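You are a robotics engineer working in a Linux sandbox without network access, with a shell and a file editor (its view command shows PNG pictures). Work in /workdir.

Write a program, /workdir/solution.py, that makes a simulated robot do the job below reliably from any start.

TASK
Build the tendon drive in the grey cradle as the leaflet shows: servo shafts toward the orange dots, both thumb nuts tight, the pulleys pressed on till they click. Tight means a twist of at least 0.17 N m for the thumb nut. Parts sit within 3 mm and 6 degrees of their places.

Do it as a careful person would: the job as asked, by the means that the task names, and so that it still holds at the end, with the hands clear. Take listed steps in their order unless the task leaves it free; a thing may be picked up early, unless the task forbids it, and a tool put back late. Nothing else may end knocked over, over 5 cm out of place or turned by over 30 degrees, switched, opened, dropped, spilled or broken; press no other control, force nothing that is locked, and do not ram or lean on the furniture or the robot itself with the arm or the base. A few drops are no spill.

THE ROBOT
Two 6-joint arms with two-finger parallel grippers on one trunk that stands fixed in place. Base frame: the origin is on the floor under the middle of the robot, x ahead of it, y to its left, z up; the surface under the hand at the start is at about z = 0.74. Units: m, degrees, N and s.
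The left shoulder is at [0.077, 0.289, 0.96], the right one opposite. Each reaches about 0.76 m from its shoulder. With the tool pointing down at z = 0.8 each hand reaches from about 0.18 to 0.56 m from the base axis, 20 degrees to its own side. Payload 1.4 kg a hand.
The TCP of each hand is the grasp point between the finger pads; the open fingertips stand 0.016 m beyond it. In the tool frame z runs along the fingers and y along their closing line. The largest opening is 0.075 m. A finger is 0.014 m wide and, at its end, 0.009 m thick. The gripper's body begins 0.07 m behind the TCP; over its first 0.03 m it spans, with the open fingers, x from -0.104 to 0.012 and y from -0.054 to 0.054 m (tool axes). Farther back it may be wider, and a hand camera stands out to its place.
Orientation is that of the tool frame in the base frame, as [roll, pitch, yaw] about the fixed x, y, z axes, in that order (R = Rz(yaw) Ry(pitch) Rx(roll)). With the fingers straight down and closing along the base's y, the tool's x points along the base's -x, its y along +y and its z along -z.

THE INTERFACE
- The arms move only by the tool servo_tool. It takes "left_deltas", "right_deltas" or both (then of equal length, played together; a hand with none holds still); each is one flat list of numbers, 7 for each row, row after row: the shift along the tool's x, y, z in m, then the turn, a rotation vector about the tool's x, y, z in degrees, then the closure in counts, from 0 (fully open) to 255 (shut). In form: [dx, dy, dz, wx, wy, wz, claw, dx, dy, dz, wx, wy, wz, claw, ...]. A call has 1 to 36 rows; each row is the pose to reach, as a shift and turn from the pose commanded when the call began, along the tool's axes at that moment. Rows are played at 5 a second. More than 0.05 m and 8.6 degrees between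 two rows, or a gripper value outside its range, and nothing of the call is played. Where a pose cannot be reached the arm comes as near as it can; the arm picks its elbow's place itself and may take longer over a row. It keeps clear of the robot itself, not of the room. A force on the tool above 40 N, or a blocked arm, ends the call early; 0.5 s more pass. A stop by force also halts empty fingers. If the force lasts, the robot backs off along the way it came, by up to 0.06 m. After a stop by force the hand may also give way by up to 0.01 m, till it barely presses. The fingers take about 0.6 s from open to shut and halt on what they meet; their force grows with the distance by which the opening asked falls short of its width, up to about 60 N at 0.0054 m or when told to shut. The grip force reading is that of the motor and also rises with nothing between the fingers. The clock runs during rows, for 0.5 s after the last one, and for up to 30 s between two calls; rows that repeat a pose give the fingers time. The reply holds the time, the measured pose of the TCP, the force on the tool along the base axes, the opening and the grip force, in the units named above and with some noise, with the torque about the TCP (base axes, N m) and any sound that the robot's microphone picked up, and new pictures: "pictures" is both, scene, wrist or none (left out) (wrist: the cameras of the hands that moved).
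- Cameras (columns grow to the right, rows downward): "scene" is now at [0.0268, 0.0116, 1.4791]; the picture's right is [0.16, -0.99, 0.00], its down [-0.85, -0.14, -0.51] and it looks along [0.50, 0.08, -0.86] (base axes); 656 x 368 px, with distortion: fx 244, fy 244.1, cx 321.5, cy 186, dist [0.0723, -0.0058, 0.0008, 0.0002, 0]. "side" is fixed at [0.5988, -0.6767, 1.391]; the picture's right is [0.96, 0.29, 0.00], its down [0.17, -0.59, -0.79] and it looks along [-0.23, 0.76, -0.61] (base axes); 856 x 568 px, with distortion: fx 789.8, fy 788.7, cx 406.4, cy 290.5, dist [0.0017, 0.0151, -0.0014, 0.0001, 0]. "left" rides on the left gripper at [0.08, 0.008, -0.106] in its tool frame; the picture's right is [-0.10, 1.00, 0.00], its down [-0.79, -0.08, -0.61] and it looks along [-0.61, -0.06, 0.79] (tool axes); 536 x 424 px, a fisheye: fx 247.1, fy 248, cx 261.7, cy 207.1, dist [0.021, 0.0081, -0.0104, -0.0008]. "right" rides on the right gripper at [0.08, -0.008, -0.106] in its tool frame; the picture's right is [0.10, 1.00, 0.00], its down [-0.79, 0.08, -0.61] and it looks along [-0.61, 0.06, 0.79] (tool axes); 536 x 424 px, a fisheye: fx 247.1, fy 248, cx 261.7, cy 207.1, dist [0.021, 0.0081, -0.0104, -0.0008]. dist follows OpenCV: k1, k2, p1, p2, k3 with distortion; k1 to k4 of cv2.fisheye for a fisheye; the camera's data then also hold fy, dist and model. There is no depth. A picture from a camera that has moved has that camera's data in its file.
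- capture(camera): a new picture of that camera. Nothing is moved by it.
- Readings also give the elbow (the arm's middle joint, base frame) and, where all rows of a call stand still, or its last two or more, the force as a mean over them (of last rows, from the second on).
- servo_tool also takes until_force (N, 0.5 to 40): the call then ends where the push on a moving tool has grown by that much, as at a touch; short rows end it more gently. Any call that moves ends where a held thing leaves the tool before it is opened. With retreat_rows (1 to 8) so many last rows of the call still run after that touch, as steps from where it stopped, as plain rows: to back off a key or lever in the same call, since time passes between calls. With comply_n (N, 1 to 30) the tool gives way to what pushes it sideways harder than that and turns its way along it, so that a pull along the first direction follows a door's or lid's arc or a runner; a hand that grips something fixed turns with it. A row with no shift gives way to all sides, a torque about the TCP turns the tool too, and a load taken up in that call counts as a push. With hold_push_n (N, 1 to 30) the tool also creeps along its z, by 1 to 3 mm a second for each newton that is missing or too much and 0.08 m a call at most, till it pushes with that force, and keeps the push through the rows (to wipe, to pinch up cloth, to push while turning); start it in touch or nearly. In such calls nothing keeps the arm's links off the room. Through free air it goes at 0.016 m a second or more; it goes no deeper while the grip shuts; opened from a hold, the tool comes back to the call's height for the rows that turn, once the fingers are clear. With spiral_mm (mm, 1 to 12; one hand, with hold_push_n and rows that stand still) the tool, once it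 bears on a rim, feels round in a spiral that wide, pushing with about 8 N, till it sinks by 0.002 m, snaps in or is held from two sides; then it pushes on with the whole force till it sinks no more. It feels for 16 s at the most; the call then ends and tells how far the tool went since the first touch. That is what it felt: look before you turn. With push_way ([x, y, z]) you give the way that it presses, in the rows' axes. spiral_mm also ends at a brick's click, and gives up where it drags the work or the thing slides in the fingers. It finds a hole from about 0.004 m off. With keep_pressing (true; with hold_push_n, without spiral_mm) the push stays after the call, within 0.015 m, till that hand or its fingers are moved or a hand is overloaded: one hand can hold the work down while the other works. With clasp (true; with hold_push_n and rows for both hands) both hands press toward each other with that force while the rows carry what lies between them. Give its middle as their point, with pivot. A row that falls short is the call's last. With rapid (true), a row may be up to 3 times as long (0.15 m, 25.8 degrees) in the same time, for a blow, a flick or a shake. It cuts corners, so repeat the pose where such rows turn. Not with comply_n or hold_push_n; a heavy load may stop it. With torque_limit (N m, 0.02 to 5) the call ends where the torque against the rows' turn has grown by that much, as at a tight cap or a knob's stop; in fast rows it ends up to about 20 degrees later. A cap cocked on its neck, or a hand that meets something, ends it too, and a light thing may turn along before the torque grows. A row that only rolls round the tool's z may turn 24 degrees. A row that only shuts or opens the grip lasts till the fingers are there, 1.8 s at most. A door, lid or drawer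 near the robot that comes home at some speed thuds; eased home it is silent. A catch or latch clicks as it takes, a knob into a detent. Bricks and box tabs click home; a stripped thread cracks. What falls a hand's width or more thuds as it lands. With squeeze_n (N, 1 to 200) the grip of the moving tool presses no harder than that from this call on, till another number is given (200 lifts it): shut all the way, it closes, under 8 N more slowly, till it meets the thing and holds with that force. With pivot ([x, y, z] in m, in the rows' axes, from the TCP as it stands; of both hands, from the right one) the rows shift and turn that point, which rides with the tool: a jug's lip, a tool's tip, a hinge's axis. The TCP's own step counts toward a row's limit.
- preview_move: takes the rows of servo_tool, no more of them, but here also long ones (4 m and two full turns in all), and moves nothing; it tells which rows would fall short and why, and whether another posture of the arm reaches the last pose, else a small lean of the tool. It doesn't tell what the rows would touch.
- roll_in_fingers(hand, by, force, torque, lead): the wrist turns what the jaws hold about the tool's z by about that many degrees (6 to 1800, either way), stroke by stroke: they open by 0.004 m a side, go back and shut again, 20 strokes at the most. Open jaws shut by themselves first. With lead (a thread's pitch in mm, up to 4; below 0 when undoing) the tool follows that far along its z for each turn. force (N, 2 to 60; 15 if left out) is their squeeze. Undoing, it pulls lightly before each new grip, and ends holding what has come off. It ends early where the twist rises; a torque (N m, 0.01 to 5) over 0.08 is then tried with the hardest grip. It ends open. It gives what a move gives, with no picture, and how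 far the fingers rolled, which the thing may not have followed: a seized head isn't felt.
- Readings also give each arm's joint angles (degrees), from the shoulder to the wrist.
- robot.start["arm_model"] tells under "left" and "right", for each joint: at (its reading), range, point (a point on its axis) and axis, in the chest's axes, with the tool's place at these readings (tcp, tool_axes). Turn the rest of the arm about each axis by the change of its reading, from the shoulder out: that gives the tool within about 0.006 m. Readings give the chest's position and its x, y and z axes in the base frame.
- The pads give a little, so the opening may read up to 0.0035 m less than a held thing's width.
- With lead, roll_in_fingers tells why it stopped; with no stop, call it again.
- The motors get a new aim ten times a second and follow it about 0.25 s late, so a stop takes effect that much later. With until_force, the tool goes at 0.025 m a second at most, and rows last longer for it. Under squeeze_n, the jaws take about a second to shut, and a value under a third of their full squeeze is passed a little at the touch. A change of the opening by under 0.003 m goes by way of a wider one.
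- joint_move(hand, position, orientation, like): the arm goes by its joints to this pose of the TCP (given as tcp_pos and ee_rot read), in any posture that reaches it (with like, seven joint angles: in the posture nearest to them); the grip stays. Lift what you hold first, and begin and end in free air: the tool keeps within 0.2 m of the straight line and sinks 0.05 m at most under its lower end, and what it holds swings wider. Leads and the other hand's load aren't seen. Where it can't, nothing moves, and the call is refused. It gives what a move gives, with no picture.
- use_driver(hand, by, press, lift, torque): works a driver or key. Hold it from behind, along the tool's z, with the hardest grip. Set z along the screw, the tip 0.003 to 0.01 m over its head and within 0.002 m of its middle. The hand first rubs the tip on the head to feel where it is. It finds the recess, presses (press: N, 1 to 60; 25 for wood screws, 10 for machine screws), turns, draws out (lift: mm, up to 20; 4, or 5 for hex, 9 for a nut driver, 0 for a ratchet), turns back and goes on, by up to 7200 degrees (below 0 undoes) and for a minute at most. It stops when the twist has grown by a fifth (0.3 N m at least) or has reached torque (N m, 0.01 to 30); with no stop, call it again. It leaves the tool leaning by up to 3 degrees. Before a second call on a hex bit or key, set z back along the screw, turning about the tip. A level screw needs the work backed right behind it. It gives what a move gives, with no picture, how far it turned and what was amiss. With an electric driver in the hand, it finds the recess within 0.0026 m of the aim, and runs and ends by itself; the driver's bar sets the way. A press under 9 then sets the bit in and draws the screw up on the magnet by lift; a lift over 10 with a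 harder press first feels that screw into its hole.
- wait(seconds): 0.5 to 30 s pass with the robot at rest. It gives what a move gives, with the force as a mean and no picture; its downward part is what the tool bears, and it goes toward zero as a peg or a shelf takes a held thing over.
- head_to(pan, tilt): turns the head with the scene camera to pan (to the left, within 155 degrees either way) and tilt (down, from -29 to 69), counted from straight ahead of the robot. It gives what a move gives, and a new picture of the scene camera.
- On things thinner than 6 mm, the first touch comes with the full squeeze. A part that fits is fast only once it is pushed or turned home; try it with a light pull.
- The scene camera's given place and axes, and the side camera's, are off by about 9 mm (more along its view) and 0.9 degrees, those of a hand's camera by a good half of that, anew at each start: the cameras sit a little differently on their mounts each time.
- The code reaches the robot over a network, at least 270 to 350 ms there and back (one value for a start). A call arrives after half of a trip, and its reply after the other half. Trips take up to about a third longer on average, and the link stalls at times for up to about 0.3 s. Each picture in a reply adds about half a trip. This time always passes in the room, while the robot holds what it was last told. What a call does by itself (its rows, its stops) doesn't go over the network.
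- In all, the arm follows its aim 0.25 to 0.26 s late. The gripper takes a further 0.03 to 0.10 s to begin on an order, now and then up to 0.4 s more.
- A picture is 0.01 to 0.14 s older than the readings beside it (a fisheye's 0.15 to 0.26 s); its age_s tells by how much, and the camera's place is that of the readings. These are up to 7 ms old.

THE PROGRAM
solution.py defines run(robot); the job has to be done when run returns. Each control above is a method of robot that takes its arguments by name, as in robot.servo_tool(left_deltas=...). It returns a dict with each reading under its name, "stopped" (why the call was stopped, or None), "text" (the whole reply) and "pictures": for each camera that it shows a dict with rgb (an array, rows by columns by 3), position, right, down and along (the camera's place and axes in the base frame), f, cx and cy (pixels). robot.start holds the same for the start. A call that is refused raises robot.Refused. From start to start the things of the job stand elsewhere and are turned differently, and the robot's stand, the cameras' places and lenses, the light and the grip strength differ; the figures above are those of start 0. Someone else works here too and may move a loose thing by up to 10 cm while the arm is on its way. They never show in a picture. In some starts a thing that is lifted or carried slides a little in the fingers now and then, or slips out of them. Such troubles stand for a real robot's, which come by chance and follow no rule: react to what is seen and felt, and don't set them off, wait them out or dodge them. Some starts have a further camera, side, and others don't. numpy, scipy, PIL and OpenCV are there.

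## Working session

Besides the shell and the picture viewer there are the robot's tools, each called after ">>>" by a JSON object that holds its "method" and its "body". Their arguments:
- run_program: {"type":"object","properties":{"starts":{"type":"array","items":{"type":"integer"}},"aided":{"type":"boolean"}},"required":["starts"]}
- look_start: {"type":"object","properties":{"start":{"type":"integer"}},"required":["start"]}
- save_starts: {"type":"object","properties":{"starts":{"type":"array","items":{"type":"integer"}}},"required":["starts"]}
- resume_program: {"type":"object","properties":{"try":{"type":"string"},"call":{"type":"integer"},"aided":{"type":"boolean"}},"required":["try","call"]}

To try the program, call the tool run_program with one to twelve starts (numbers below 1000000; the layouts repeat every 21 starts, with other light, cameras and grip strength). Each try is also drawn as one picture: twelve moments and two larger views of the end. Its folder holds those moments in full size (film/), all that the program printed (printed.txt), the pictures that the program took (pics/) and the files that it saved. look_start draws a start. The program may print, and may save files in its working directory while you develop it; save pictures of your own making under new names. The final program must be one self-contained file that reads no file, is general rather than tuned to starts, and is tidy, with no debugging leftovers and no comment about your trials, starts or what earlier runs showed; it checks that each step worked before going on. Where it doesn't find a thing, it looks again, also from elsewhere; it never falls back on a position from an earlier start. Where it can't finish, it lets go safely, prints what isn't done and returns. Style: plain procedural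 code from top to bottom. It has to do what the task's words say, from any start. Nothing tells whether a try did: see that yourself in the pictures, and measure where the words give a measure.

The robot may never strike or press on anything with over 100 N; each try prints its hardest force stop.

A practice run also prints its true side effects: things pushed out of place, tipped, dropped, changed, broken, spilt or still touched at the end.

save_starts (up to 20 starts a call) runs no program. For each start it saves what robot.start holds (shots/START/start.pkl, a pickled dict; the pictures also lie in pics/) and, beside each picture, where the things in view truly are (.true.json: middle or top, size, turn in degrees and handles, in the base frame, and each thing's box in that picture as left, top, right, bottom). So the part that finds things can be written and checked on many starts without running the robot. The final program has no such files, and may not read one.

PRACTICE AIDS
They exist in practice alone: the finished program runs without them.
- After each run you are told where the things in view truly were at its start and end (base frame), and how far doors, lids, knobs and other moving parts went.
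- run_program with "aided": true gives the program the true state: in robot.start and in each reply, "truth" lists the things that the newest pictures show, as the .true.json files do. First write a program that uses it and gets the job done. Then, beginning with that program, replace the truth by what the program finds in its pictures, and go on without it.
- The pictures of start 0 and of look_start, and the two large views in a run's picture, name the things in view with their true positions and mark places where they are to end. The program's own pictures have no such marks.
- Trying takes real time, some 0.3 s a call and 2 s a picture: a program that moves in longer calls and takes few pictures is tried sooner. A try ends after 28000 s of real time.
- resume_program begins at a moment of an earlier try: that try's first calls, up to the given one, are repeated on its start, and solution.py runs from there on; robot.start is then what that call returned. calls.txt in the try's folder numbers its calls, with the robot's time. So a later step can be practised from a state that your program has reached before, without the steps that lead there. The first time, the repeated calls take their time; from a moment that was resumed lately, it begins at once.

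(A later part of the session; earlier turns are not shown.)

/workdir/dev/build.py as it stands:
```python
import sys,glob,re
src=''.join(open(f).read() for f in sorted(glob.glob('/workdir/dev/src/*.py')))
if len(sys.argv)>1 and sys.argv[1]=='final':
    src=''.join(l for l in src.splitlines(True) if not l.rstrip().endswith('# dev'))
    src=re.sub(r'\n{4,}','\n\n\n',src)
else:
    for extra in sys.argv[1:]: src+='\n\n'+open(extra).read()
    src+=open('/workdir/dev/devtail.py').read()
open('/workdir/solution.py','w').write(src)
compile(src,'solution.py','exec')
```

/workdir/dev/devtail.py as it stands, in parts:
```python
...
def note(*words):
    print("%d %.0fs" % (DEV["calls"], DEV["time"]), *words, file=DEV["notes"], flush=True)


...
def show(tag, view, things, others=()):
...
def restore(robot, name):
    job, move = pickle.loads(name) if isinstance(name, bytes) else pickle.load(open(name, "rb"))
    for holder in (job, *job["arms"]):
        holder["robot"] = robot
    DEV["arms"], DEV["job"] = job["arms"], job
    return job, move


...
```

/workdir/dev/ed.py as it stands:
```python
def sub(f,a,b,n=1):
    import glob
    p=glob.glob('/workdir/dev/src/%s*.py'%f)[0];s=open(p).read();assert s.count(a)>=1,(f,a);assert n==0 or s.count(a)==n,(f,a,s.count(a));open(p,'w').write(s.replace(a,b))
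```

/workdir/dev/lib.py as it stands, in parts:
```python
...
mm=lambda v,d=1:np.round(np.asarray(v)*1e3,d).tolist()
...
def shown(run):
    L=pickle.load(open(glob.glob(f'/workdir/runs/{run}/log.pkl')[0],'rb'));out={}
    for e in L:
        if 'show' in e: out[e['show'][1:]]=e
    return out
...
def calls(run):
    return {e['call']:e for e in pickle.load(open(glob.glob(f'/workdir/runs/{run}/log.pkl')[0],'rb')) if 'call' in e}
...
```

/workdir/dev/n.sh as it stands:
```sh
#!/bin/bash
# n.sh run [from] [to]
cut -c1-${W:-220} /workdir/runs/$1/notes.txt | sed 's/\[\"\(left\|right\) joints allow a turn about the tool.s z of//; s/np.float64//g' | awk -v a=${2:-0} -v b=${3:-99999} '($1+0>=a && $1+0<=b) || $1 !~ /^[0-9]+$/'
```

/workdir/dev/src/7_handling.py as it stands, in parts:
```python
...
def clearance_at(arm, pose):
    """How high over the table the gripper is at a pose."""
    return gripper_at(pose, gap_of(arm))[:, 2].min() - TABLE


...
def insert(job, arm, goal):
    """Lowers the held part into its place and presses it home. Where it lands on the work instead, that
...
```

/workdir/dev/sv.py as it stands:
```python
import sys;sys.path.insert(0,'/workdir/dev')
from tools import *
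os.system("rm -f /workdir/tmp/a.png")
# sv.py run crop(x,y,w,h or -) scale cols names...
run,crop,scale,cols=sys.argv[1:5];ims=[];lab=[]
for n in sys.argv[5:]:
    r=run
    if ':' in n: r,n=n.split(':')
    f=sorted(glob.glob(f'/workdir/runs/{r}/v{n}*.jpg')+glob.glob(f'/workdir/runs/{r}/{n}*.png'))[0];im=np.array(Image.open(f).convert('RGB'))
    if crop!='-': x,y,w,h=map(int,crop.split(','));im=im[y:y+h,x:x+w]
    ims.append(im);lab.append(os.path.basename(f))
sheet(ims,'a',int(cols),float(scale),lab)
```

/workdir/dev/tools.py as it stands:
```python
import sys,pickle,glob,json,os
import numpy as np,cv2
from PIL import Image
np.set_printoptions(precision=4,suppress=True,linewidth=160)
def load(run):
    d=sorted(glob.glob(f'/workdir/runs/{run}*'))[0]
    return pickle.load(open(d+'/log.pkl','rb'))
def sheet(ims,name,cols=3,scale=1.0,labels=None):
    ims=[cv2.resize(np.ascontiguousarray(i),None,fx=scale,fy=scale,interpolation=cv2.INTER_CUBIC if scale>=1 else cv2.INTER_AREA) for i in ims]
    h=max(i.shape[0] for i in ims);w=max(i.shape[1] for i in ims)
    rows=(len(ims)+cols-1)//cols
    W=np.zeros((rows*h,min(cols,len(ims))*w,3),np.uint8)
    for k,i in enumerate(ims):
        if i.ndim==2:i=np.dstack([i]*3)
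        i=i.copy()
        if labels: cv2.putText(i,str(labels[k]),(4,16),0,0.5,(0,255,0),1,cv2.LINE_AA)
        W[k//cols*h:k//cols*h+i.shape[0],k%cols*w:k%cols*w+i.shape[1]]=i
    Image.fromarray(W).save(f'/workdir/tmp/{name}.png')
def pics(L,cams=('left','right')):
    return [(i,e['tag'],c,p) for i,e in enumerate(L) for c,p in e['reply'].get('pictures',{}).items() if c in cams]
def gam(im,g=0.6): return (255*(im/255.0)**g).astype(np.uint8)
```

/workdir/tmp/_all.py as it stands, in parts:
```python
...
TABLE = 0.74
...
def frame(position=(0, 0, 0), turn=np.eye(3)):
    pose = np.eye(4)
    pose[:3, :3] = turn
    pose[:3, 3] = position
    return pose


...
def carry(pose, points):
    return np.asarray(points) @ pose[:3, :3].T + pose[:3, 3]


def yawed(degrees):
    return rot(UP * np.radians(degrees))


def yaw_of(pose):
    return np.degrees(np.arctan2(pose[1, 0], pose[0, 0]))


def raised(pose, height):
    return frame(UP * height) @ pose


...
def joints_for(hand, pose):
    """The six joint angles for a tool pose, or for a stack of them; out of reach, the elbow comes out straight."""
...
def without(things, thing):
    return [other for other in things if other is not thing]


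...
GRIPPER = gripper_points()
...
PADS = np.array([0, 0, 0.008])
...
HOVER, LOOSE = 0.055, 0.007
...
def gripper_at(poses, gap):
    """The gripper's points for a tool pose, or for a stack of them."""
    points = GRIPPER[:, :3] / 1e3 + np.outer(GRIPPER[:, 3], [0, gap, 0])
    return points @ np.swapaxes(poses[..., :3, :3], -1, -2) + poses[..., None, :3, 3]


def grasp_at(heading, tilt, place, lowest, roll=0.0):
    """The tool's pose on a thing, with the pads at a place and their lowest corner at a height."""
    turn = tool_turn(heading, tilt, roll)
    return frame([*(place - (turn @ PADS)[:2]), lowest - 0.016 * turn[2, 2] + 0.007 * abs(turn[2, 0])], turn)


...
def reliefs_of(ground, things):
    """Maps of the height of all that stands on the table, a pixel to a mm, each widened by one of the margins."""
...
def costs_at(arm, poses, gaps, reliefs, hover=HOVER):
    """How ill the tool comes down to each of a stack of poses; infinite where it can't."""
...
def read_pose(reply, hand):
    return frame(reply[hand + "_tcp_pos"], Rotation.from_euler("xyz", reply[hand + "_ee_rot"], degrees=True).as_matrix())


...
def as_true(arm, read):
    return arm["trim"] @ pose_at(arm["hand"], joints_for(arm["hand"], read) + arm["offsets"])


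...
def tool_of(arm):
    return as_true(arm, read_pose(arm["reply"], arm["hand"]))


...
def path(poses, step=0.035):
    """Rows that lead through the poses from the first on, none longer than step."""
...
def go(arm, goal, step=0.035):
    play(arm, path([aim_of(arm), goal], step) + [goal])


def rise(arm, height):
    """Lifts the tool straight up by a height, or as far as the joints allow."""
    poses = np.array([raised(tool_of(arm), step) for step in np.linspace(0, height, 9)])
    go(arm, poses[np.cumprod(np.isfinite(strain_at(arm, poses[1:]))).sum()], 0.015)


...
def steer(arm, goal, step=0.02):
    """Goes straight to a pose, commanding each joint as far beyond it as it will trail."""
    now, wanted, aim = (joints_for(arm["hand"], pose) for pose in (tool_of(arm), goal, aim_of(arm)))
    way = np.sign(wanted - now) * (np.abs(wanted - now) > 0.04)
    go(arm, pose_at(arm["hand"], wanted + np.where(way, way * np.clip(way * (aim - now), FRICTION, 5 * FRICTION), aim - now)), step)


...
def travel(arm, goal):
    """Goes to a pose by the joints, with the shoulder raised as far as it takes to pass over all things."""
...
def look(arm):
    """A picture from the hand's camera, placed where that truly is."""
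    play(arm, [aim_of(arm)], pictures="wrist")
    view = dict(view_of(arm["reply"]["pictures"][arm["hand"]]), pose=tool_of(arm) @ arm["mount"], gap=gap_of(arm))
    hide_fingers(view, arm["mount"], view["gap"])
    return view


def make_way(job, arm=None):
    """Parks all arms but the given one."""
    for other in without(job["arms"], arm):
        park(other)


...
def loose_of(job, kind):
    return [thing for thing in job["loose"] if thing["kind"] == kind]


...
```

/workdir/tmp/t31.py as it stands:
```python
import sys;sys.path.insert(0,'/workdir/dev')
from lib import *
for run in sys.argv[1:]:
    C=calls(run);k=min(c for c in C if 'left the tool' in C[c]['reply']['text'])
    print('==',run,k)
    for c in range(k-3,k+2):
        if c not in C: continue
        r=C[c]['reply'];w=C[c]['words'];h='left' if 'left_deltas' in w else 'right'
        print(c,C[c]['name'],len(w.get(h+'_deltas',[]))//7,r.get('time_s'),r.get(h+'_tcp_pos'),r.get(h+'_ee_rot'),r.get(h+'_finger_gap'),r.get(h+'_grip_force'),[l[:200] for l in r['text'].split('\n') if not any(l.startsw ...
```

```bash
cd /workdir && cat > dev/x8.py <<'E'
def run(robot):
    job, move = restore(robot, "/workdir/runs/024_start29/state118.pkl")
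    for arm in job["arms"]:
        arm["failed"] = []
    arm = job["arms"][0]
    make_way(job, arm)
    arm["opening"], arm["trim"] = 0.036, np.eye(4)
    for tilt, x in ((45, 0.69), (50, 0.71), (56, 0.73), (60, 0.74), (64, 0.75), (45, 0.69)):
        at = lambda low: frame([0, 0, TABLE]) @ grasp_at(-4, tilt, (x, 0.26), low)
        first = max(0.006, (tilt - 46) / 450)
        travel(arm, at(0.07))
        steer(arm, at(first))
        out = []
        for low in np.arange(first, -0.014, -0.003):
            go(arm, at(low))
            tool = tool_of(arm)
            tips = gripper_at(tool, 0.036)[GRIPPER[:, 2] > 0, 2].min() - TABLE
            out.append((round(low * 1e3), round(tips * 1e3, 1), round(clearance_at(arm, tool) * 1e3, 1), round(np.degrees(np.arcsin(-tool[2, 0])), 1), arm["reply"]["left_wrist_force"][2], arm["reply"]["left_torque"][1]))
            if arm["reply"]["left_wrist_force"][2] > 7:
                break
        note(tilt, np.round(joints_for("left", tool)), out)
        show("low", look(arm), [], [])
        rise(arm, 0.05)
    make_way(job)
E
python3 dev/build.py dev/x8.py; W=200 dev/n.sh 026_start45 355 378; W=200 dev/n.sh 026_start51 671 686;  python3 dev/sv.py 026_start45 250,250,600,450 0.8 3 357 362 365 026_start51:673 026_start51:678; ls runs/026_start45/v3[56]* runs/026_start51/v6[78]*
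```

```text
355 744s     lies [0.8]
355 744s   inspect 0.8 [-5.  -1.4  0. ] 0 (0, 0, 0)
355 744s MOVE nut [702.  -0.] 0 left tilt 56 width 24.4 -> None [ 384. -184.] -80 cost 19.3
357 757s   sight 0.74 [ 1.9 -1.5  0. ] ERR [ 3.8 -4.6  0.5] true [209.   -4.   -0.5] tilt 0
359 760s     settled 2 [ 0.3  0.2 -1. ] 0.13
361 765s     table -2.7 [-0.3, -1.0, 3.5]
363 767s   sight 0.27 0.43 [ 0.7  1.3 -0. ] [ 0.2 -0.  -0.1] ERR [ 9.  -8.4  0.4] true [209.   -4.   -0.5] tilt 0
367 772s     settled 4 [-1.9 -0.2  0.9] 0.42
368 774s   gripped 0.1 24.4 39.5 [2.5 0.5 6.8]
368 774s SETBACK the fingers missed the nut
374 786s CHECKPOINT nut
375 788s survey [('re', 590.0, -49.0, 0), ('pu', 479.0, -171.0, 0.91), ('pu', 721.0, -166.0, 0.76), ('pu', 577.0, 132.0, 0.64), ('nu', 702.0, 2.0, 1.0)]
375 788s MOVE nut [702.   2.] 0 left tilt 56 width 24.4 -> None [ 384. -184.] -80 cost 21.1
378 808s     lies [0.78]
378 808s   inspect 0.78 [-4.7 -1.7  0. ] 0 (0, 0, 0)
378 808s MOVE nut [698.   0.] 0 left tilt 56 width 24.4 -> None [ 384. -184.] -80 cost 20.5
671 1341s     lies [0.97]
671 1341s   inspect 0.97 [-1.  -5.7 -0. ] 0 (0, 0, 0)
671 1341s MOVE pulley [721.  64.] 0 left tilt 56 width 28.1 -> None [384.  72.] -80 cost 16.4
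673 1353s   sight 0.71 [ 1.8 -2.5  0. ] ERR [ 6.1 -7.4  0. ] true [232.  19.   0.] tilt 0
674 1355s     settled 1 [-0.7  0.1 -0.7] 0.26
676 1360s     table -2.7 [3.0, -0.4, 3.3]
678 1362s SETBACK the pulley is not where it was
684 1375s CHECKPOINT pulley
685 1376s survey [('re', 618.0, 148.0, 0), ('pu', 722.0, 70.0, 0.63)]
685 1376s MOVE pulley [722.  70.] 0 left tilt 56 width 28.1 -> None [384.  72.] -80 cost 18.3
runs/026_start45/v352_survey.jpg
runs/026_start45/v355_inspect.jpg
runs/026_start45/v357_above.jpg
runs/026_start45/v363_close.jpg
runs/026_start51/v671_inspect.jpg
runs/026_start51/v673_above.jpg
runs/026_start51/v678_close.jpg
runs/026_start51/v681_setback.jpg
runs/026_start51/v685_survey.jpg
runs/026_start51/v688_inspect.jpgTraceback (most recent call last):
  File "/workdir/dev/sv.py", line 9, in <module>
    f=sorted(glob.glob(f'/workdir/runs/{r}/v{n}*.jpg')+glob.glob(f'/workdir/runs/{r}/{n}*.png'))[0];im=np.array(Image.open(f).convert('RGB'))
      ~~~~~~~~~~~~~~~~~~~~~~~~~~~~~~~~~~~~~~~~~~~~~~~~~~~~~~~~~~~~~~~~~~~~~~~~~~~~~~~~~~~~~~~~~~^^^
IndexError: list index out of range
```

>>> {"method": "resume_program", "body": {"try": "024_start29", "call": 118, "aided": true}}

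```text
start 29: the program ran to its end; ended at 398 s after 88 calls; force stops 0; side effects: none; picture: runs/027_start29/film.png
truly, at the start (base frame, m): servo middle [0.574, 0.263, 0.765], turned -94.0 degrees; servo middle [0.627, 0.146, 0.765], turned -106.0 degrees; servo middle [0.537, 0.207, 0.765], turned 162.0 degrees; clamp plate middle [0.667, -0.085, 0.756], turned -85.0 degrees; thumb nut middle [0.45, 0.006, 0.746], turned -133.0 degrees; thumb nut middle [0.741, 0.105, 0.746], turned 60.0 degrees; tendon pulley middle [0.462, -0.186, 0.747], turned 66.0 degrees; tendon pulley middle [0.444, -0.068, 0.747], turned -160.0 degrees; tendon pulley middle [0.424, 0.083, 0.747], turned 24.0 degrees; plate rest middle [0.667, -0.085, 0.747], turned -85.0 degrees
truly, at the end (base frame, m): servo middle [0.536, 0.038, 0.771], turned -90.0 degrees; servo middle [0.536, -0.038, 0.771], turned -90.0 degrees; servo middle [0.536, 0.0, 0.771], turned 90.0 degrees; clamp plate middle [0.667, -0.085, 0.756], turned -85.0 degrees; thumb nut middle [0.45, 0.006, 0.746], turned -133.0 degrees; thumb nut middle [0.741, 0.105, 0.746], turned 60.0 degrees; tendon pulley middle [0.462, -0.186, 0.747], turned 66.0 degrees; tendon pulley middle [0.444, -0.068, 0.747], turned -160.0 degrees; tendon pulley middle [0.424, 0.083, 0.747], turned 24.0 degrees
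calls 88 sim 398.1 real 65 cpu 3
```

```bash
cd /workdir && W=600 dev/n.sh 027_start29;  python3 dev/sv.py 026_start45 300,300,480,360 1 2 357 363 026_start51:673 026_start51:678
```

```text
9 283s 45 [ 4. 66. 64.  4. 90. -0.] [(6, 5.1, 5.1, 45.0, -0.5, 0.06), (3, 5.4, 5.4, 45.2, 0.7, 0.03), (0, 2.4, 2.4, 45.2, 1.3, 0.03), (-3, 0.7, 0.7, 45.2, 1.2, 0.05), (-6, 1.7, 1.7, 45.6, -1.7, 0.16), (-9, 0.4, 0.4, 45.6, 2.3, 0.02), (-12, 0.2, 0.2, 45.6, 4.5, 0.03)]
21 300s 50 [ 3. 68. 63. -2. 90. -1.] [(9, 0.9, 0.9, 49.3, -0.9, 0.05), (6, 1.4, 1.4, 49.6, -1.4, 0.06), (3, 1.8, 1.8, 49.8, 0.6, 0.06), (0, 1.5, 1.5, 50.0, 1.2, 0.03), (-3, 1.0, 1.0, 50.1, 1.5, 0.01), (-6, 0.8, 0.8, 50.3, 0.8, 0.03), (-9, 0.3, 0.3, 50.7, 1.6, 0.05), (-12, 0.2, 0.2, 50.9, 2.0, 0.05)]
38 324s 56 [ 3. 71. 62. -8. 89. -0.] [(22, 24.7, 17.5, 56.5, -3.5, -0.13), (19, 22.8, 15.9, 56.4, 1.3, 0.0), (16, 19.4, 13.0, 56.2, 1.1, 0.06), (13, 17.5, 11.1, 56.2, 2.4, 0.04), (10, 10.8, 5.6, 55.8, 0.4, 0.04), (7, 7.7, 2.8, 55.7, 0.4, 0.02), (4, 5.5, -0.2, 56.0, 0.5, 0.06), (1, 4.6, -1.1, 56.0, -0.2, 0.1), (-2, 0.8, -4.7, 55.9, 4.7, 0.36), (-5, 1.1, -4.4, 55.9, 3.1, 0.35), (-8, 1.0, -4.5, 55.9, 3.1, 0.48), (-11, 0.7, -5.0, 56.0, 5.0, 0.6), (-14, 0.7, -5.0, 56.0, 6.3, 0.77)]
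55 348s 60 [  3.  71.  62. -13.  89.  -0.] [(31, 27.1, 10.1, 59.9, -0.8, 0.03), (28, 26.9, 9.9, 59.9, -0.2, 0.0), (25, 26.3, 9.0, 60.0, 2.1, 0.06), (22, 24.2, 6.6, 60.1, 3.4, -0.01), (19, 22.8, 4.6, 60.3, -2.5, 0.16), (16, 17.5, 0.2, 60.0, 2.4, 0.13), (13, 14.3, -2.7, 59.9, 0.9, 0.11), (10, 13.4, -4.2, 60.1, 1.4, 0.01), (7, 13.2, -4.4, 60.1, 3.6, 0.22), (4, 13.7, -4.5, 60.3, 3.6, 0.49), (1, 13.4, -5.0, 60.4, 6.7, 0.87), (-2, 14.0, -4.7, 60.5, 6.8, 0.86), (-5, 13.1, -4.8, 60.2, 7.6, 0.96)]
72 370s 64 [  3.  71.  62. -17.  89.  -0.] [(40, 37.5, 8.8, 64.0, 0.1, -0.03), (37, 37.5, 8.8, 64.0, 1.3, 0.05), (34, 35.0, 6.5, 63.9, 0.5, 0.07), (31, 32.6, 4.1, 63.9, 1.4, 0.05), (28, 28.8, 0.6, 63.8, 0.7, 0.04), (25, 26.1, -2.4, 63.9, 1.9, 0.05), (22, 24.9, -3.8, 64.0, 1.5, 0.15), (19, 25.8, -3.8, 64.3, 2.6, 0.22), (16, 25.8, -4.2, 64.4, 4.3, 0.51), (13, 25.6, -4.4, 64.4, 4.5, 0.82), (10, 25.6, -4.4, 64.4, 6.5, 0.98), (7, 25.3, -4.3, 64.3, 6.7, 1.17), (4, 24.8, -4.8, 64.3, 9.9, 1.43)]
83 388s 45 [ 4. 66. 64.  4. 90. -0.] [(6, 8.6, 8.6, 45.4, -2.4, 0.12), (3, 5.3, 5.3, 45.2, -1.9, 0.16), (0, 1.7, 1.7, 45.1, 1.2, -0.03), (-3, 0.5, 0.5, 45.2, 1.2, 0.04), (-6, 0.3, 0.3, 45.5, 2.2, 0.03), (-9, 0.2, 0.2, 45.6, 3.2, -0.01), (-12, -0.2, -0.2, 45.8, 4.8, 0.0)]
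```

View /workdir/tmp/a.png

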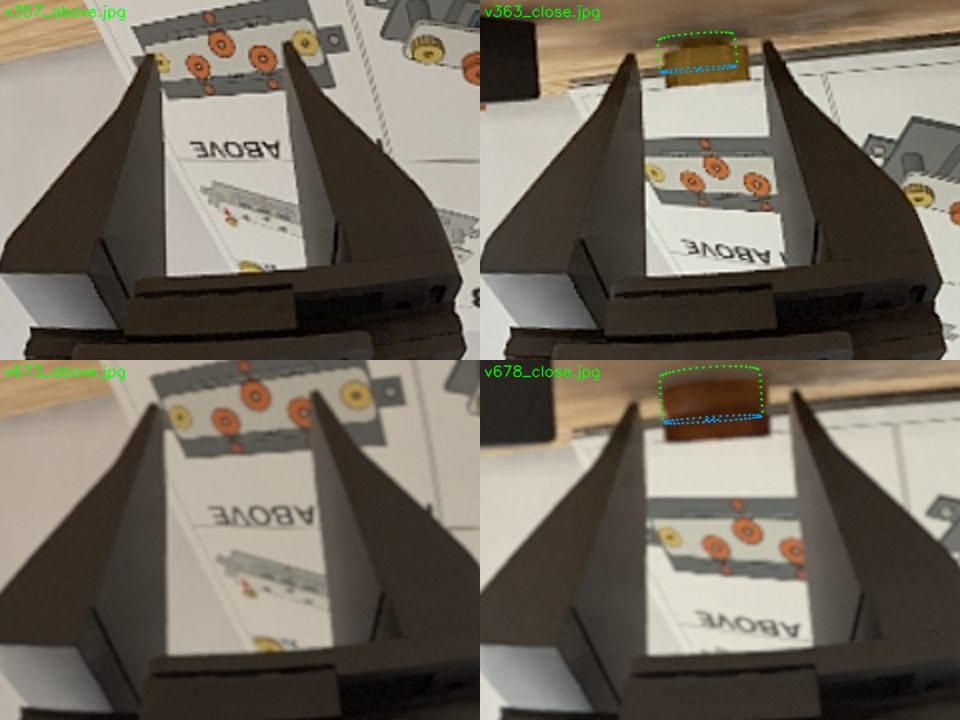

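```bash
cd /workdir && python3 - <<'E'
import sys;sys.path.insert(0,'/workdir/dev')
from ed import sub
sub('4','((70, -113), (80, -106), (90, -98), (98, -108), (105, -118))','((70, -113), (80, -106), (86, -101), (97, -116), (107.5, -131.5))')
E
cat > tmp/t38.py <<'E'
import sys;sys.path.insert(0,'/workdir/dev')
from lib import *
job,move=pickle.load(open(sorted(glob.glob('/workdir/runs/026_start50/state*.pkl'))[-2],'rb'))
print([ (a['hand'],np.round(a['offsets'],1)) for a in job['arms']])
print([(t['kind'],mm(t['pose'][:3,3],0),round(yaw_of(t['pose']))) for t in job['loose']])
th=loose_of(job,'nut')[0];arm=job['arms'][0]
rel=reliefs_of(job['ground'],job['built']+without(job['loose'],th))
for tilt,low in ((50,3),(53,1),(55,1),(56,2),(57,5),(58,8)):
    for short in (0,4,7,10,12):
        p=th['pose']@frame(turn=yawed(-15))@grasp_at(0,tilt,(-short/1e3,0),low/1e3)
        pts=gripper_at(p,0.038)
        print(tilt,low,short,np.round(joints_for('left',p)-arm['offsets']),np.round(joints_for('left',raised(p,HOVER))-arm['offsets'])[2],mm(pts[:,2].min()-TABLE),costs_at(arm,p[None],0.038,rel))
E
python3 tmp/t38.py; python3 - <<'E'
import pickle
s=pickle.load(open('/workdir/shots/0/start.pkl','rb'))
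print({k:(v if k!='joints' else 0) for k,v in s['arm_model']['left'].items()} if 'joints' not in s['arm_model']['left'] else [(j['range']) for j in s['arm_model']['left']['joints']])
E
```

```text
[('left', array([ 0. ,  0.2, -0.8, -0.9,  1.7,  1.1])), ('right', array([ 0.6,  0.1, -0.6, -1.4,  1.9,  3.5]))]
[('rest', [646.0, -79.0, 740.0], -14), ('pulley', [454.0, -67.0, 740.0], 0), ('pulley', [474.0, -185.0, 740.0], 0), ('pulley', [436.0, 88.0, 740.0], 0), ('nut', [753.0, 109.0, 740.0], 0)]
50 3 0 [15. 91. 15. 26. 89. -1.] 15.0 2.6 [inf]
50 3 4 [15. 91. 15. 26. 89. -1.] 15.0 2.6 [inf]
50 3 7 [15. 91. 15. 26. 89. -1.] 15.0 2.6 [inf]
50 3 10 [15. 91. 15. 26. 89. -1.] 15.0 2.6 [inf]
50 3 12 [15. 91. 15. 26. 89. -1.] 15.0 2.6 [inf]
53 1 0 [15. 92. 15. 22. 89. -1.] 15.0 0.6 [inf]
53 1 4 [15. 92. 15. 22. 89. -1.] 15.0 0.6 [inf]
53 1 7 [15. 92. 15. 22. 89. -1.] 15.0 0.6 [inf]
53 1 10 [15. 92. 15. 22. 89. -1.] 15.0 0.6 [inf]
53 1 12 [15. 89. 21. 18. 89. -1.] 19.0 0.6 [inf]
55 1 0 [15. 93. 15. 19. 89. -1.] 15.0 0.6 [inf]
55 1 4 [15. 93. 15. 19. 89. -1.] 15.0 0.6 [inf]
55 1 7 [15. 88. 24. 14. 89. -1.] 25.0 0.6 [15.6995]
55 1 10 [15. 86. 30. 11. 89. -1.] 31.0 0.6 [10.0086]
55 1 12 [15. 84. 33.  9. 89. -1.] 34.0 0.6 [7.4263]
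56 2 0 [15. 93. 15. 18. 89. -1.] 15.0 1.2 [inf]
56 2 4 [15. 89. 24. 13. 89. -1.] 25.0 1.2 [14.4699]
56 2 7 [15. 86. 30. 10. 89. -1.] 31.0 1.2 [9.9048]
56 2 10 [15. 84. 34.  7. 89. -1.] 35.0 1.2 [6.548]
56 2 12 [15. 83. 37.  6. 89. -1.] 37.0 1.2 [5.0695]
57 5 0 [15. 90. 21. 13. 89. -1.] 23.0 1.0 [inf]
57 5 4 [15. 86. 30.  9. 89. -1.] 31.0 1.0 [8.8602]
57 5 7 [15. 84. 34.  6. 89. -1.] 35.0 1.0 [6.5245]
57 5 10 [15. 82. 38.  4. 89. -1.] 39.0 1.0 [4.3724]
57 5 12 [15. 81. 40.  3. 89. -1.] 41.0 1.0 [3.5374]
58 8 0 [15. 87. 28.  8. 89. -1.] 29.0 0.9 [10.5149]
58 8 4 [15. 84. 34.  5. 89. -1.] 35.0 0.9 [5.546]
58 8 7 [15. 82. 38.  3. 89. -1.] 39.0 0.9 [4.3903]
58 8 10 [15. 81. 41.  2. 89. -1.] 42.0 0.9 [3.2197]
58 8 12 [15. 80. 43.  1. 89. -1.] 43.0 0.9 [2.6038]
{'at': [33.52, 20.17, 0.0, 80.78, 78.84, 89.69, 33.41], 'range': [[-148.0, 173.0], [-88.0, 118.0], [0.0, 0.0], [2.0, 175.0], [-88.0, 88.0], [2.0, 178.0], [-118.0, 118.0]], 'point': [[0.06, 0.3, -0.0409], [0.0767, 0.2889, 0.0], [0.0767, 0.2889, 0.0], [0.1525, 0.2387, 0.2478], [0.3626, 0.0996, 0.2602], [0.3958, 0.0776, 0.1864], [0.3628, 0.0992, 0.1509]], 'axis': [[0.0, 0.0, -1.0], [0.5522, 0.8337, 0.0], [0.0, 0.0, 0.0], [0.5522, 0.8337, 0.0], [0.5522, 0.8337, 0.0], [0.8337, -0.5522, 0.0037], [-0.0001, 0.0066, 1.0]], 'slides': [False, False, False, False, False, False, False], 'tcp': [0.3188, 0.0984, 0.0199], 'tool_axes': [[-1.0, 0.0018, -0.0001], [0.0018, 1.0, -0.0066], [0.0001, -0.0066, -1.0]]}
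```

```bash
cd /workdir && W=150 dev/n.sh 026_start56 396 582 | grep -v "settled\|work\|load" | tail -42; python3 tmp/t31.py 026_start56 | cut -c1-250;  W=200 dev/n.sh 026_start51 175 242 | grep -v "lies\|CHECK"
```

```text
396 868s   gripped 23.6 24.4 26.4 [-0.4 -0.1 -0.7]
397 870s CHECKPOINT held
406 889s     lined [-0.7 -0.7 17.5] [ 0.2  0.2 -0. ] F [-2.5, -1.0, -0.9] 
408 893s     landed [-0.9 -1.4  6.4] [0.4 0.5 0.1] F [4.6, 3.7, 2.5] 
409 894s     pressed [-0.5 -1.6  5.3] [ 0.3  0.4 -0. ] F [4.0, 2.9, 7.2] 
416 905s     twists [0.09, 0.04, 0.07, 0.07, 0.06, 0.06, 0.06] 
421 913s     stroke 100 101 False -0.04 23.4 [-0.3 -1.   0.1]
426 923s     stroke 100 101 False 0.11 23.9 [ 1.2 -1.   2.2]
431 932s     stroke 100 101 False 0.08 23.9 [3.9 1.  6.3]
436 941s     stroke 100 101 False 0.12 23.3 [-2.   0.2 -3.6]
441 950s     stroke 100 101 False 0.16 23.7 [-0.6 -1.4 -2.5]
446 959s     stroke 100 101 False 0.07 24.1 [ 1.3 -1.1  2.9]
451 968s     stroke 100 101 False 0.05 23.4 [ 2.1 -0.1  2.4]
456 978s     stroke 100 100 False 0.08 23.6 [-0.1 -0.9  0.2]
461 987s     stroke 100 101 False 0.12 23.8 [-1.4 -0.7 -1. ]
466 996s     stroke 100 101 False 0.08 23.9 [ 2.7 -0.3  3.3]
471 1005s     stroke 100 101 False 0.09 23.7 [ 0.2 -0.4  1. ]
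476 1014s     stroke 100 101 False 0.14 23.7 [ 0.8 -0.1 -1.2]
481 1023s     stroke 100 101 False 0.1 24.1 [2.  1.2 0.4]
486 1033s     stroke 100 100 False 0.1 23.8 [-0.3 -0.2  0.3]
491 1042s     stroke 100 100 False 0.09 23.4 [-0.9 -0.8  1.2]
496 1051s     stroke 100 101 False 0.13 23.7 [-1.   1.4 -0.2]
501 1061s     stroke 100 101 False 0.09 24.0 [ 0.1 -1.8  1.3]
506 1070s     stroke 100 101 False 0.12 23.9 [ 2.2 -1.3  3.2]
511 1079s     stroke 100 101 False 0.13 23.3 [2.2 1.6 2.6]
516 1088s     stroke 100 101 False 0.08 23.6 [-0.5 -0.8 -3.1]
521 1098s     SHORT 3.8 1.7 ['stopped in row 5 (right hand): the torque grew by the amount asked; the commanded pose is now the measured one']
521 1098s     stroke 100 99 True 0.01 23.4 [-1.1 -0.8 -3.6]
542 1130s     twists [0.14, 0.16, 0.24, 0.22, 0.17, 0.22, 0.2, 0.2, 0.24, 0.25, 0.25, 0.21, 0.27, 0.3, 0.27, 0.26] None
563 1161s     twists [0.22, 0.25, 0.32, 0.26, 0.29, 0.24, 0.22, 0.27, 0.33, 0.33, 0.32, 0.31, 0.41, 0.36, 0.13, 0.18] None
574 1177s     SHORT 15.8 3.5 ['stopped in row 3 (right hand): the held thing left the tool; the commanded pose is now the measured one']
574 1177s SETBACK the right arm did not get there: stopped in row 3 (right hand): the held thing left the tool; the commanded pose is now the measured
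580 1189s CHECKPOINT nut
581 1190s survey [('re', 623.0, -46.0, 0), ('pu', 429.0, -303.0, 0.88), ('pu', 554.0, -218.0, 0.79), ('pu', 490.0, -192.0, 0.77), ('nu', 771.0, -308.0
581 1190s MOVE nut [ 771. -308.] 0 right tilt 56 width 24.4 -> None [416. 168.] 80 cost 21.1
== 026_start56 574
571 servo_tool 3 1172.8 [0.4807, 0.0951, 0.8224] [-179.7, 33.7, -109.2] 0.023 57.7 []
572 servo_tool 3 1174.3 [0.4813, 0.096, 0.8225] [179.8, 33.9, -115.2] 0.0215 57.8 []
573 servo_tool 3 1175.8 [0.4825, 0.0984, 0.8244] [178.9, 34.7, -121.4] 0.0204 57.3 []
574 servo_tool 3 1177.3 [0.4877, 0.1036, 0.8333] [179.2, 36.7, -126.6] 0.0001 42.7 ['stopped in row 3 (right hand): the held thing left the tool; the commanded pose is now the measured one']
575 servo_tool 2 1178.8 [0.4859, 0.1024, 0.8299] [179.1, 36.3, -126.7] 0.0349 0.0 []
175 406s   inspect 0.97 [0.1 1.1 0. ] 0 (0, 0, 0)
175 406s MOVE plate [448. 297.] 0 left tilt 10/20/r0/s0 width 46.8 -> 0 [485.  47.] 1 cost 6.5
177 411s   sight 0.84 [-0.3  1.8 -0. ] ERR [ 2.3  5.3 -0.5] true [-36.  247.    0.5] tilt 0
180 416s     settled 3 [-1.  -0.  -1.5] 0.15
182 420s     table 3.6 [-0.4, 0.2, 6.0]
184 422s SETBACK the plate is not where it was
190 434s survey [('re', 618.0, 148.0, 0), ('pl', 463.0, 341.0, 0.95), ('pu', 441.0, -153.0, 0.82), ('pu', 406.0, 95.0, 0.8), ('pu', 721.0, 70.0, 0.63), ('nu', 506.0, -102.0, 1.0), ('nu', 443.0, -209.0
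190 434s MOVE plate [463. 341.] 1 left tilt -10/0/r0/s0 width 46.8 -> 0 [485.  47.] 1 cost 8.5
192 443s   inspect 0.97 [ 12.    8.9 -14.5] 0 (0, 0, 0)
192 443s MOVE plate [475. 350.] 1 left tilt 10/-20/r0/s0 width 46.8 -> 0 [485.  47.] 1 cost 7.3
195 453s   sight 0.93 [-0.8 -0.7 -0. ] ERR [ 2.5  3.2 -0.5] true [ -9.  299.    0.5] tilt 0
198 458s     settled 3 [-0.7 -0.4 -1.2] 0.14
200 462s     table -0.6 [-1.7, -0.1, 3.0]
202 464s   sight 0.84 0.87 [-0.5 -0.6 -0.3] [-0.4 -0.5 -0.3] ERR [ 2.1  2.5 -0.8] true [ -9.  299.    0.5] tilt 0
206 470s     settled 4 [0.9 0.3 0.8] 0.14
207 472s   gripped 45.0 46.8 33.5 [0.7 1.8 1.4]
208 474s     SHORT 2.1 0.5 ['stopped in row 5 (left hand): the held thing left the tool; the commanded pose is now the measured one']
208 474s SETBACK the left arm did not get there: stopped in row 5 (left hand): the held thing left the tool; the commanded pose is now the measured one
209 476s SETBACK the plate has slipped out of the fingers
215 488s survey [('re', 618.0, 148.0, 0), ('pl', 465.0, 335.0, 0.94), ('pu', 441.0, -153.0, 0.82), ('pu', 405.0, 95.0, 0.74), ('pu', 721.0, 70.0, 0.63), ('nu', 506.0, -102.0, 1.0), ('nu', 443.0, -209.
215 488s MOVE plate [465. 335.] 2 left tilt 0/20/r-0/s0 width 46.8 -> 0 [485.  47.] 1 cost 7.2
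217 496s   inspect 0.96 [ 11.8   9.5 -14.5] 0 (0, 0, 0)
217 496s MOVE plate [477. 345.] 2 left tilt -10/0/r0/s0 width 46.8 -> 0 [485.  47.] 1 cost 9.5
220 507s   sight 0.98 [-0.6 -3.4 -0. ] ERR [ 2.4  1.4 -0.5] true [ -7.  293.    0.5] tilt 0
223 511s     settled 3 [0.7 1.  0.6] 0.3
225 515s     table -1.0 [-0.5, 1.4, 6.4]
227 518s   sight 0.91 0.94 [-0.2  0.  -0.2] [-0.1  0.  -0.2] ERR [ 2.3  1.5 -0.7] true [ -7.  293.    0.5] tilt 0
229 521s     settled 2 [0.  0.5 0.8] 0.09
230 522s   gripped 45.4 46.8 27.7 [ 0.8 -0.4  1.4]
231 525s     SHORT 4.4 0.5 ['stopped in row 5 (left hand): the held thing left the tool; the commanded pose is now the measured one']
231 525s SETBACK the left arm did not get there: stopped in row 5 (left hand): the held thing left the tool; the commanded pose is now the measured one
232 526s SETBACK the plate has slipped out of the fingers
239 541s survey [('re', 618.0, 148.0, 0), ('pl', 466.0, 335.0, 0.94), ('pu', 441.0, -153.0, 0.82), ('pu', 405.0, 94.0, 0.74), ('pu', 721.0, 71.0, 0.63), ('nu', 506.0, -102.0, 1.0), ('nu', 443.0, -210.
239 541s MOVE plate [466. 335.] 3 left tilt 0/20/r-0/s0 width 46.8 -> 0 [485.  47.] 1 cost 7.2
241 550s   inspect 0.95 [ 12.1   9.2 -14.5] 0 (0, 0, 0)
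241 550s MOVE plate [478. 344.] 3 left tilt -0/20/r0/s0 width 46.8 -> 0 [485.  47.] 1 cost 9.9
```

```bash
cd /workdir && cat > tmp/t39.py <<'E'
import sys;sys.path.insert(0,'/workdir/dev')
from lib import *
run=sys.argv[1];C=calls(run);a,b=int(sys.argv[2]),int(sys.argv[3])
job,move=pickle.load(open([f for f in sorted(glob.glob(f'/workdir/runs/{run}/state*.pkl')) if int(f[-7:-4])<a][-1],'rb'))
arm=move['arm'];h=arm['hand'];S=shown(run);k=[n for n in S if int(n[:3])<a][-1];arm['trim']=S[k]['arms'][h]['trim']
for c in range(a,b+1):
    r=C[c]['reply'];t=as_true(arm,read_pose(r,h))
    print(c,len(C[c]['words'][h+'_deltas'])//7,mm(carry(t,PADS)-move['goal'][:3,3]),'tilt %.1f roll %.1f'%(np.degrees(np.arcsin(-t[2,0])),np.degrees(np.arcsin(t[2,1]))),round(yaw_of(t[:,1:])),mm(r[h+'_finger_gap']),r[h+'_wrist_force'],r[h+'_torque'],np.round(r[h+'_joint angles'])[[0,1,3,4,5,6]])
E
python3 tmp/t39.py 026_start56 523 574 | awk 'NR<6 || NR%2==0 || NR>40'
```

```text
523 5 [-0.3, 1.5, 17.6] tilt 30.5 roll -0.3 176 34.5 [-14.2, -10.0, -0.7] [0.0, -0.1, -0.14] [ 39.  64.  47.  46.  67. -44.]
524 2 [1.7, 2.2, 20.4] tilt 30.3 roll -0.5 176 34.5 [-3.1, -1.8, -0.5] [0.03, -0.04, -0.01] [ 39.  64.  45.  47.  67. -44.]
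525 2 [0.4, 3.1, 20.9] tilt 30.4 roll -0.4 176 22.9 [2.0, 2.2, 0.3] [-0.03, 0.13, -0.01] [ 39.  64.  45.  47.  67. -44.]
526 3 [0.3, 3.8, 20.9] tilt 30.6 roll -0.1 173 22.6 [1.9, 1.4, 1.3] [0.06, -0.22, 0.14] [ 39.  63.  48.  44.  68. -40.]
527 3 [0.3, 3.7, 21.2] tilt 30.8 roll -0.3 168 22.6 [10.0, 7.1, 1.4] [-0.02, -0.02, 0.16] [ 40.  60.  52.  40.  70. -35.]
528 3 [0.2, 3.7, 20.8] tilt 30.8 roll -0.4 163 22.6 [3.5, 2.4, 0.7] [-0.03, 0.1, 0.24] [ 40.  59.  56.  36.  72. -29.]
530 3 [1.0, 2.9, 20.5] tilt 30.7 roll -0.3 153 22.6 [1.1, 0.7, 0.2] [-0.01, -0.22, 0.17] [ 41.  57.  59.  32.  77. -20.]
532 3 [1.7, 2.2, 20.7] tilt 30.7 roll -0.3 143 22.7 [1.4, 1.0, 0.7] [-0.01, -0.16, 0.2] [ 42.  56.  62.  29.  82. -10.]
534 3 [1.8, 2.2, 20.8] tilt 30.5 roll -0.3 133 22.7 [3.1, 2.4, -1.1] [-0.06, 0.11, 0.24] [43. 55. 63. 28. 88. -1.]
536 3 [2.0, 1.5, 20.8] tilt 30.7 roll -0.3 123 22.7 [-1.1, -2.1, 0.6] [0.09, 0.02, 0.25] [44. 55. 63. 28. 93.  8.]
538 3 [2.0, 0.9, 20.8] tilt 30.6 roll -0.3 113 22.7 [-1.9, -2.6, -0.5] [0.01, 0.03, 0.27] [44. 56. 61. 30. 98. 18.]
540 3 [2.0, 0.5, 20.8] tilt 30.7 roll -0.4 103 22.7 [-0.9, -2.1, 0.1] [0.09, -0.01, 0.27] [ 45.  58.  58.  33. 104.  28.]
542 1 [2.0, 0.1, 20.7] tilt 30.6 roll -0.3 98 22.7 [-1.4, -2.2, -0.9] [0.06, -0.07, 0.27] [ 46.  58.  56.  36. 106.  32.]
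544 4 [0.8, 2.2, 20.3] tilt 30.4 roll -0.8 176 34.8 [-13.9, -10.1, 0.1] [0.03, -0.13, -0.15] [ 39.  63.  46.  46.  67. -44.]
546 2 [0.1, 2.5, 17.9] tilt 30.2 roll 0.0 176 23.6 [1.7, 2.6, 1.8] [0.06, -0.09, 0.04] [ 39.  65.  44.  48.  67. -44.]
548 3 [-0.8, 2.4, 17.8] tilt 30.5 roll 0.0 168 23.6 [3.9, 2.2, 0.3] [0.02, -0.09, 0.25] [ 40.  61.  52.  40.  70. -35.]
550 3 [-0.5, 2.0, 18.0] tilt 30.4 roll -0.0 159 23.6 [4.6, 2.5, 0.4] [-0.04, -0.03, 0.26] [ 40.  58.  57.  34.  74. -25.]
552 3 [0.2, 2.5, 17.9] tilt 30.2 roll -0.2 148 23.4 [3.7, 1.9, 0.7] [-0.07, 0.09, 0.24] [ 41.  57.  60.  31.  79. -15.]
554 3 [1.5, 3.4, 17.7] tilt 30.8 roll -0.3 138 22.9 [2.6, 1.6, -0.6] [-0.03, -0.04, 0.27] [42. 56. 63. 28. 85. -6.]
556 3 [2.2, 2.9, 17.8] tilt 30.6 roll -0.4 129 22.9 [3.8, 1.6, 0.0] [-0.13, -0.03, 0.33] [43. 56. 63. 27. 90.  3.]
558 3 [2.5, 2.0, 17.7] tilt 30.8 roll -0.4 119 22.9 [-1.0, -2.7, -1.8] [-0.11, -0.08, 0.31] [44. 56. 63. 28. 96. 13.]
560 3 [3.3, 1.8, 18.0] tilt 30.8 roll 0.0 109 22.7 [-0.2, -0.5, -1.3] [-0.03, -0.06, 0.36] [ 45.  57.  60.  30. 101.  22.]
562 3 [7.0, 1.2, 19.6] tilt 31.4 roll 0.9 97 20.0 [-1.4, -4.1, -0.8] [0.15, -0.02, 0.18] [ 45.  58.  57.  34. 106.  34.]
563 1 [7.0, 1.2, 19.6] tilt 31.4 roll 0.9 97 19.9 [-0.7, -3.5, -1.3] [0.1, -0.05, 0.15] [ 45.  58.  57.  34. 106.  34.]
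564 2 [3.1, 1.3, 20.6] tilt 30.8 roll 0.6 97 34.0 [-1.5, -2.9, 0.5] [0.02, -0.06, 0.09] [ 46.  59.  56.  35. 106.  34.]
565 4 [0.2, 3.4, 19.1] tilt 30.5 roll -0.6 176 34.0 [-13.0, -8.3, 0.1] [0.0, -0.13, -0.09] [ 39.  64.  46.  46.  67. -44.]
566 2 [0.4, 0.6, 19.7] tilt 30.1 roll -0.1 176 34.0 [-4.3, -2.2, -0.6] [0.03, -0.03, 0.0] [ 39.  64.  44.  48.  67. -44.]
567 2 [-0.4, 2.5, 19.9] tilt 30.2 roll -0.2 176 22.9 [1.1, 0.7, -0.2] [-0.01, 0.06, 0.04] [ 39.  64.  44.  48.  67. -44.]
568 3 [-0.7, 2.6, 19.9] tilt 30.5 roll -0.4 173 22.9 [4.3, 1.8, 0.1] [0.02, -0.16, 0.24] [ 39.  62.  48.  44.  68. -41.]
569 3 [-0.8, 2.4, 19.8] tilt 30.6 roll -0.4 169 22.9 [-0.3, -0.9, 0.6] [-0.07, -0.06, 0.38] [ 40.  60.  52.  40.  69. -36.]
570 3 [-0.5, 2.5, 19.9] tilt 30.9 roll -0.3 164 23.1 [4.1, 1.9, 0.5] [-0.11, -0.07, 0.35] [ 40.  59.  56.  37.  71. -31.]
571 3 [-0.6, 3.1, 19.9] tilt 30.5 roll -0.4 159 23.0 [3.3, 2.0, 0.2] [-0.12, 0.05, 0.43] [ 40.  58.  57.  35.  74. -26.]
572 3 [0.4, 3.5, 19.8] tilt 30.6 roll -0.4 153 21.5 [1.8, 0.7, -0.6] [0.05, 0.2, 0.33] [ 41.  57.  59.  32.  77. -20.]
573 3 [2.1, 5.5, 21.4] tilt 31.3 roll -0.0 148 20.4 [3.2, 3.8, 0.2] [0.02, 0.04, 0.26] [ 41.  56.  61.  30.  79. -14.]
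574 3 [8.3, 10.1, 29.8] tilt 33.2 roll -0.7 142 0.1 [-1.1, -0.8, -0.7] [0.0, 0.03, 0.02] [42. 55. 62. 27. 82. -9.]
```

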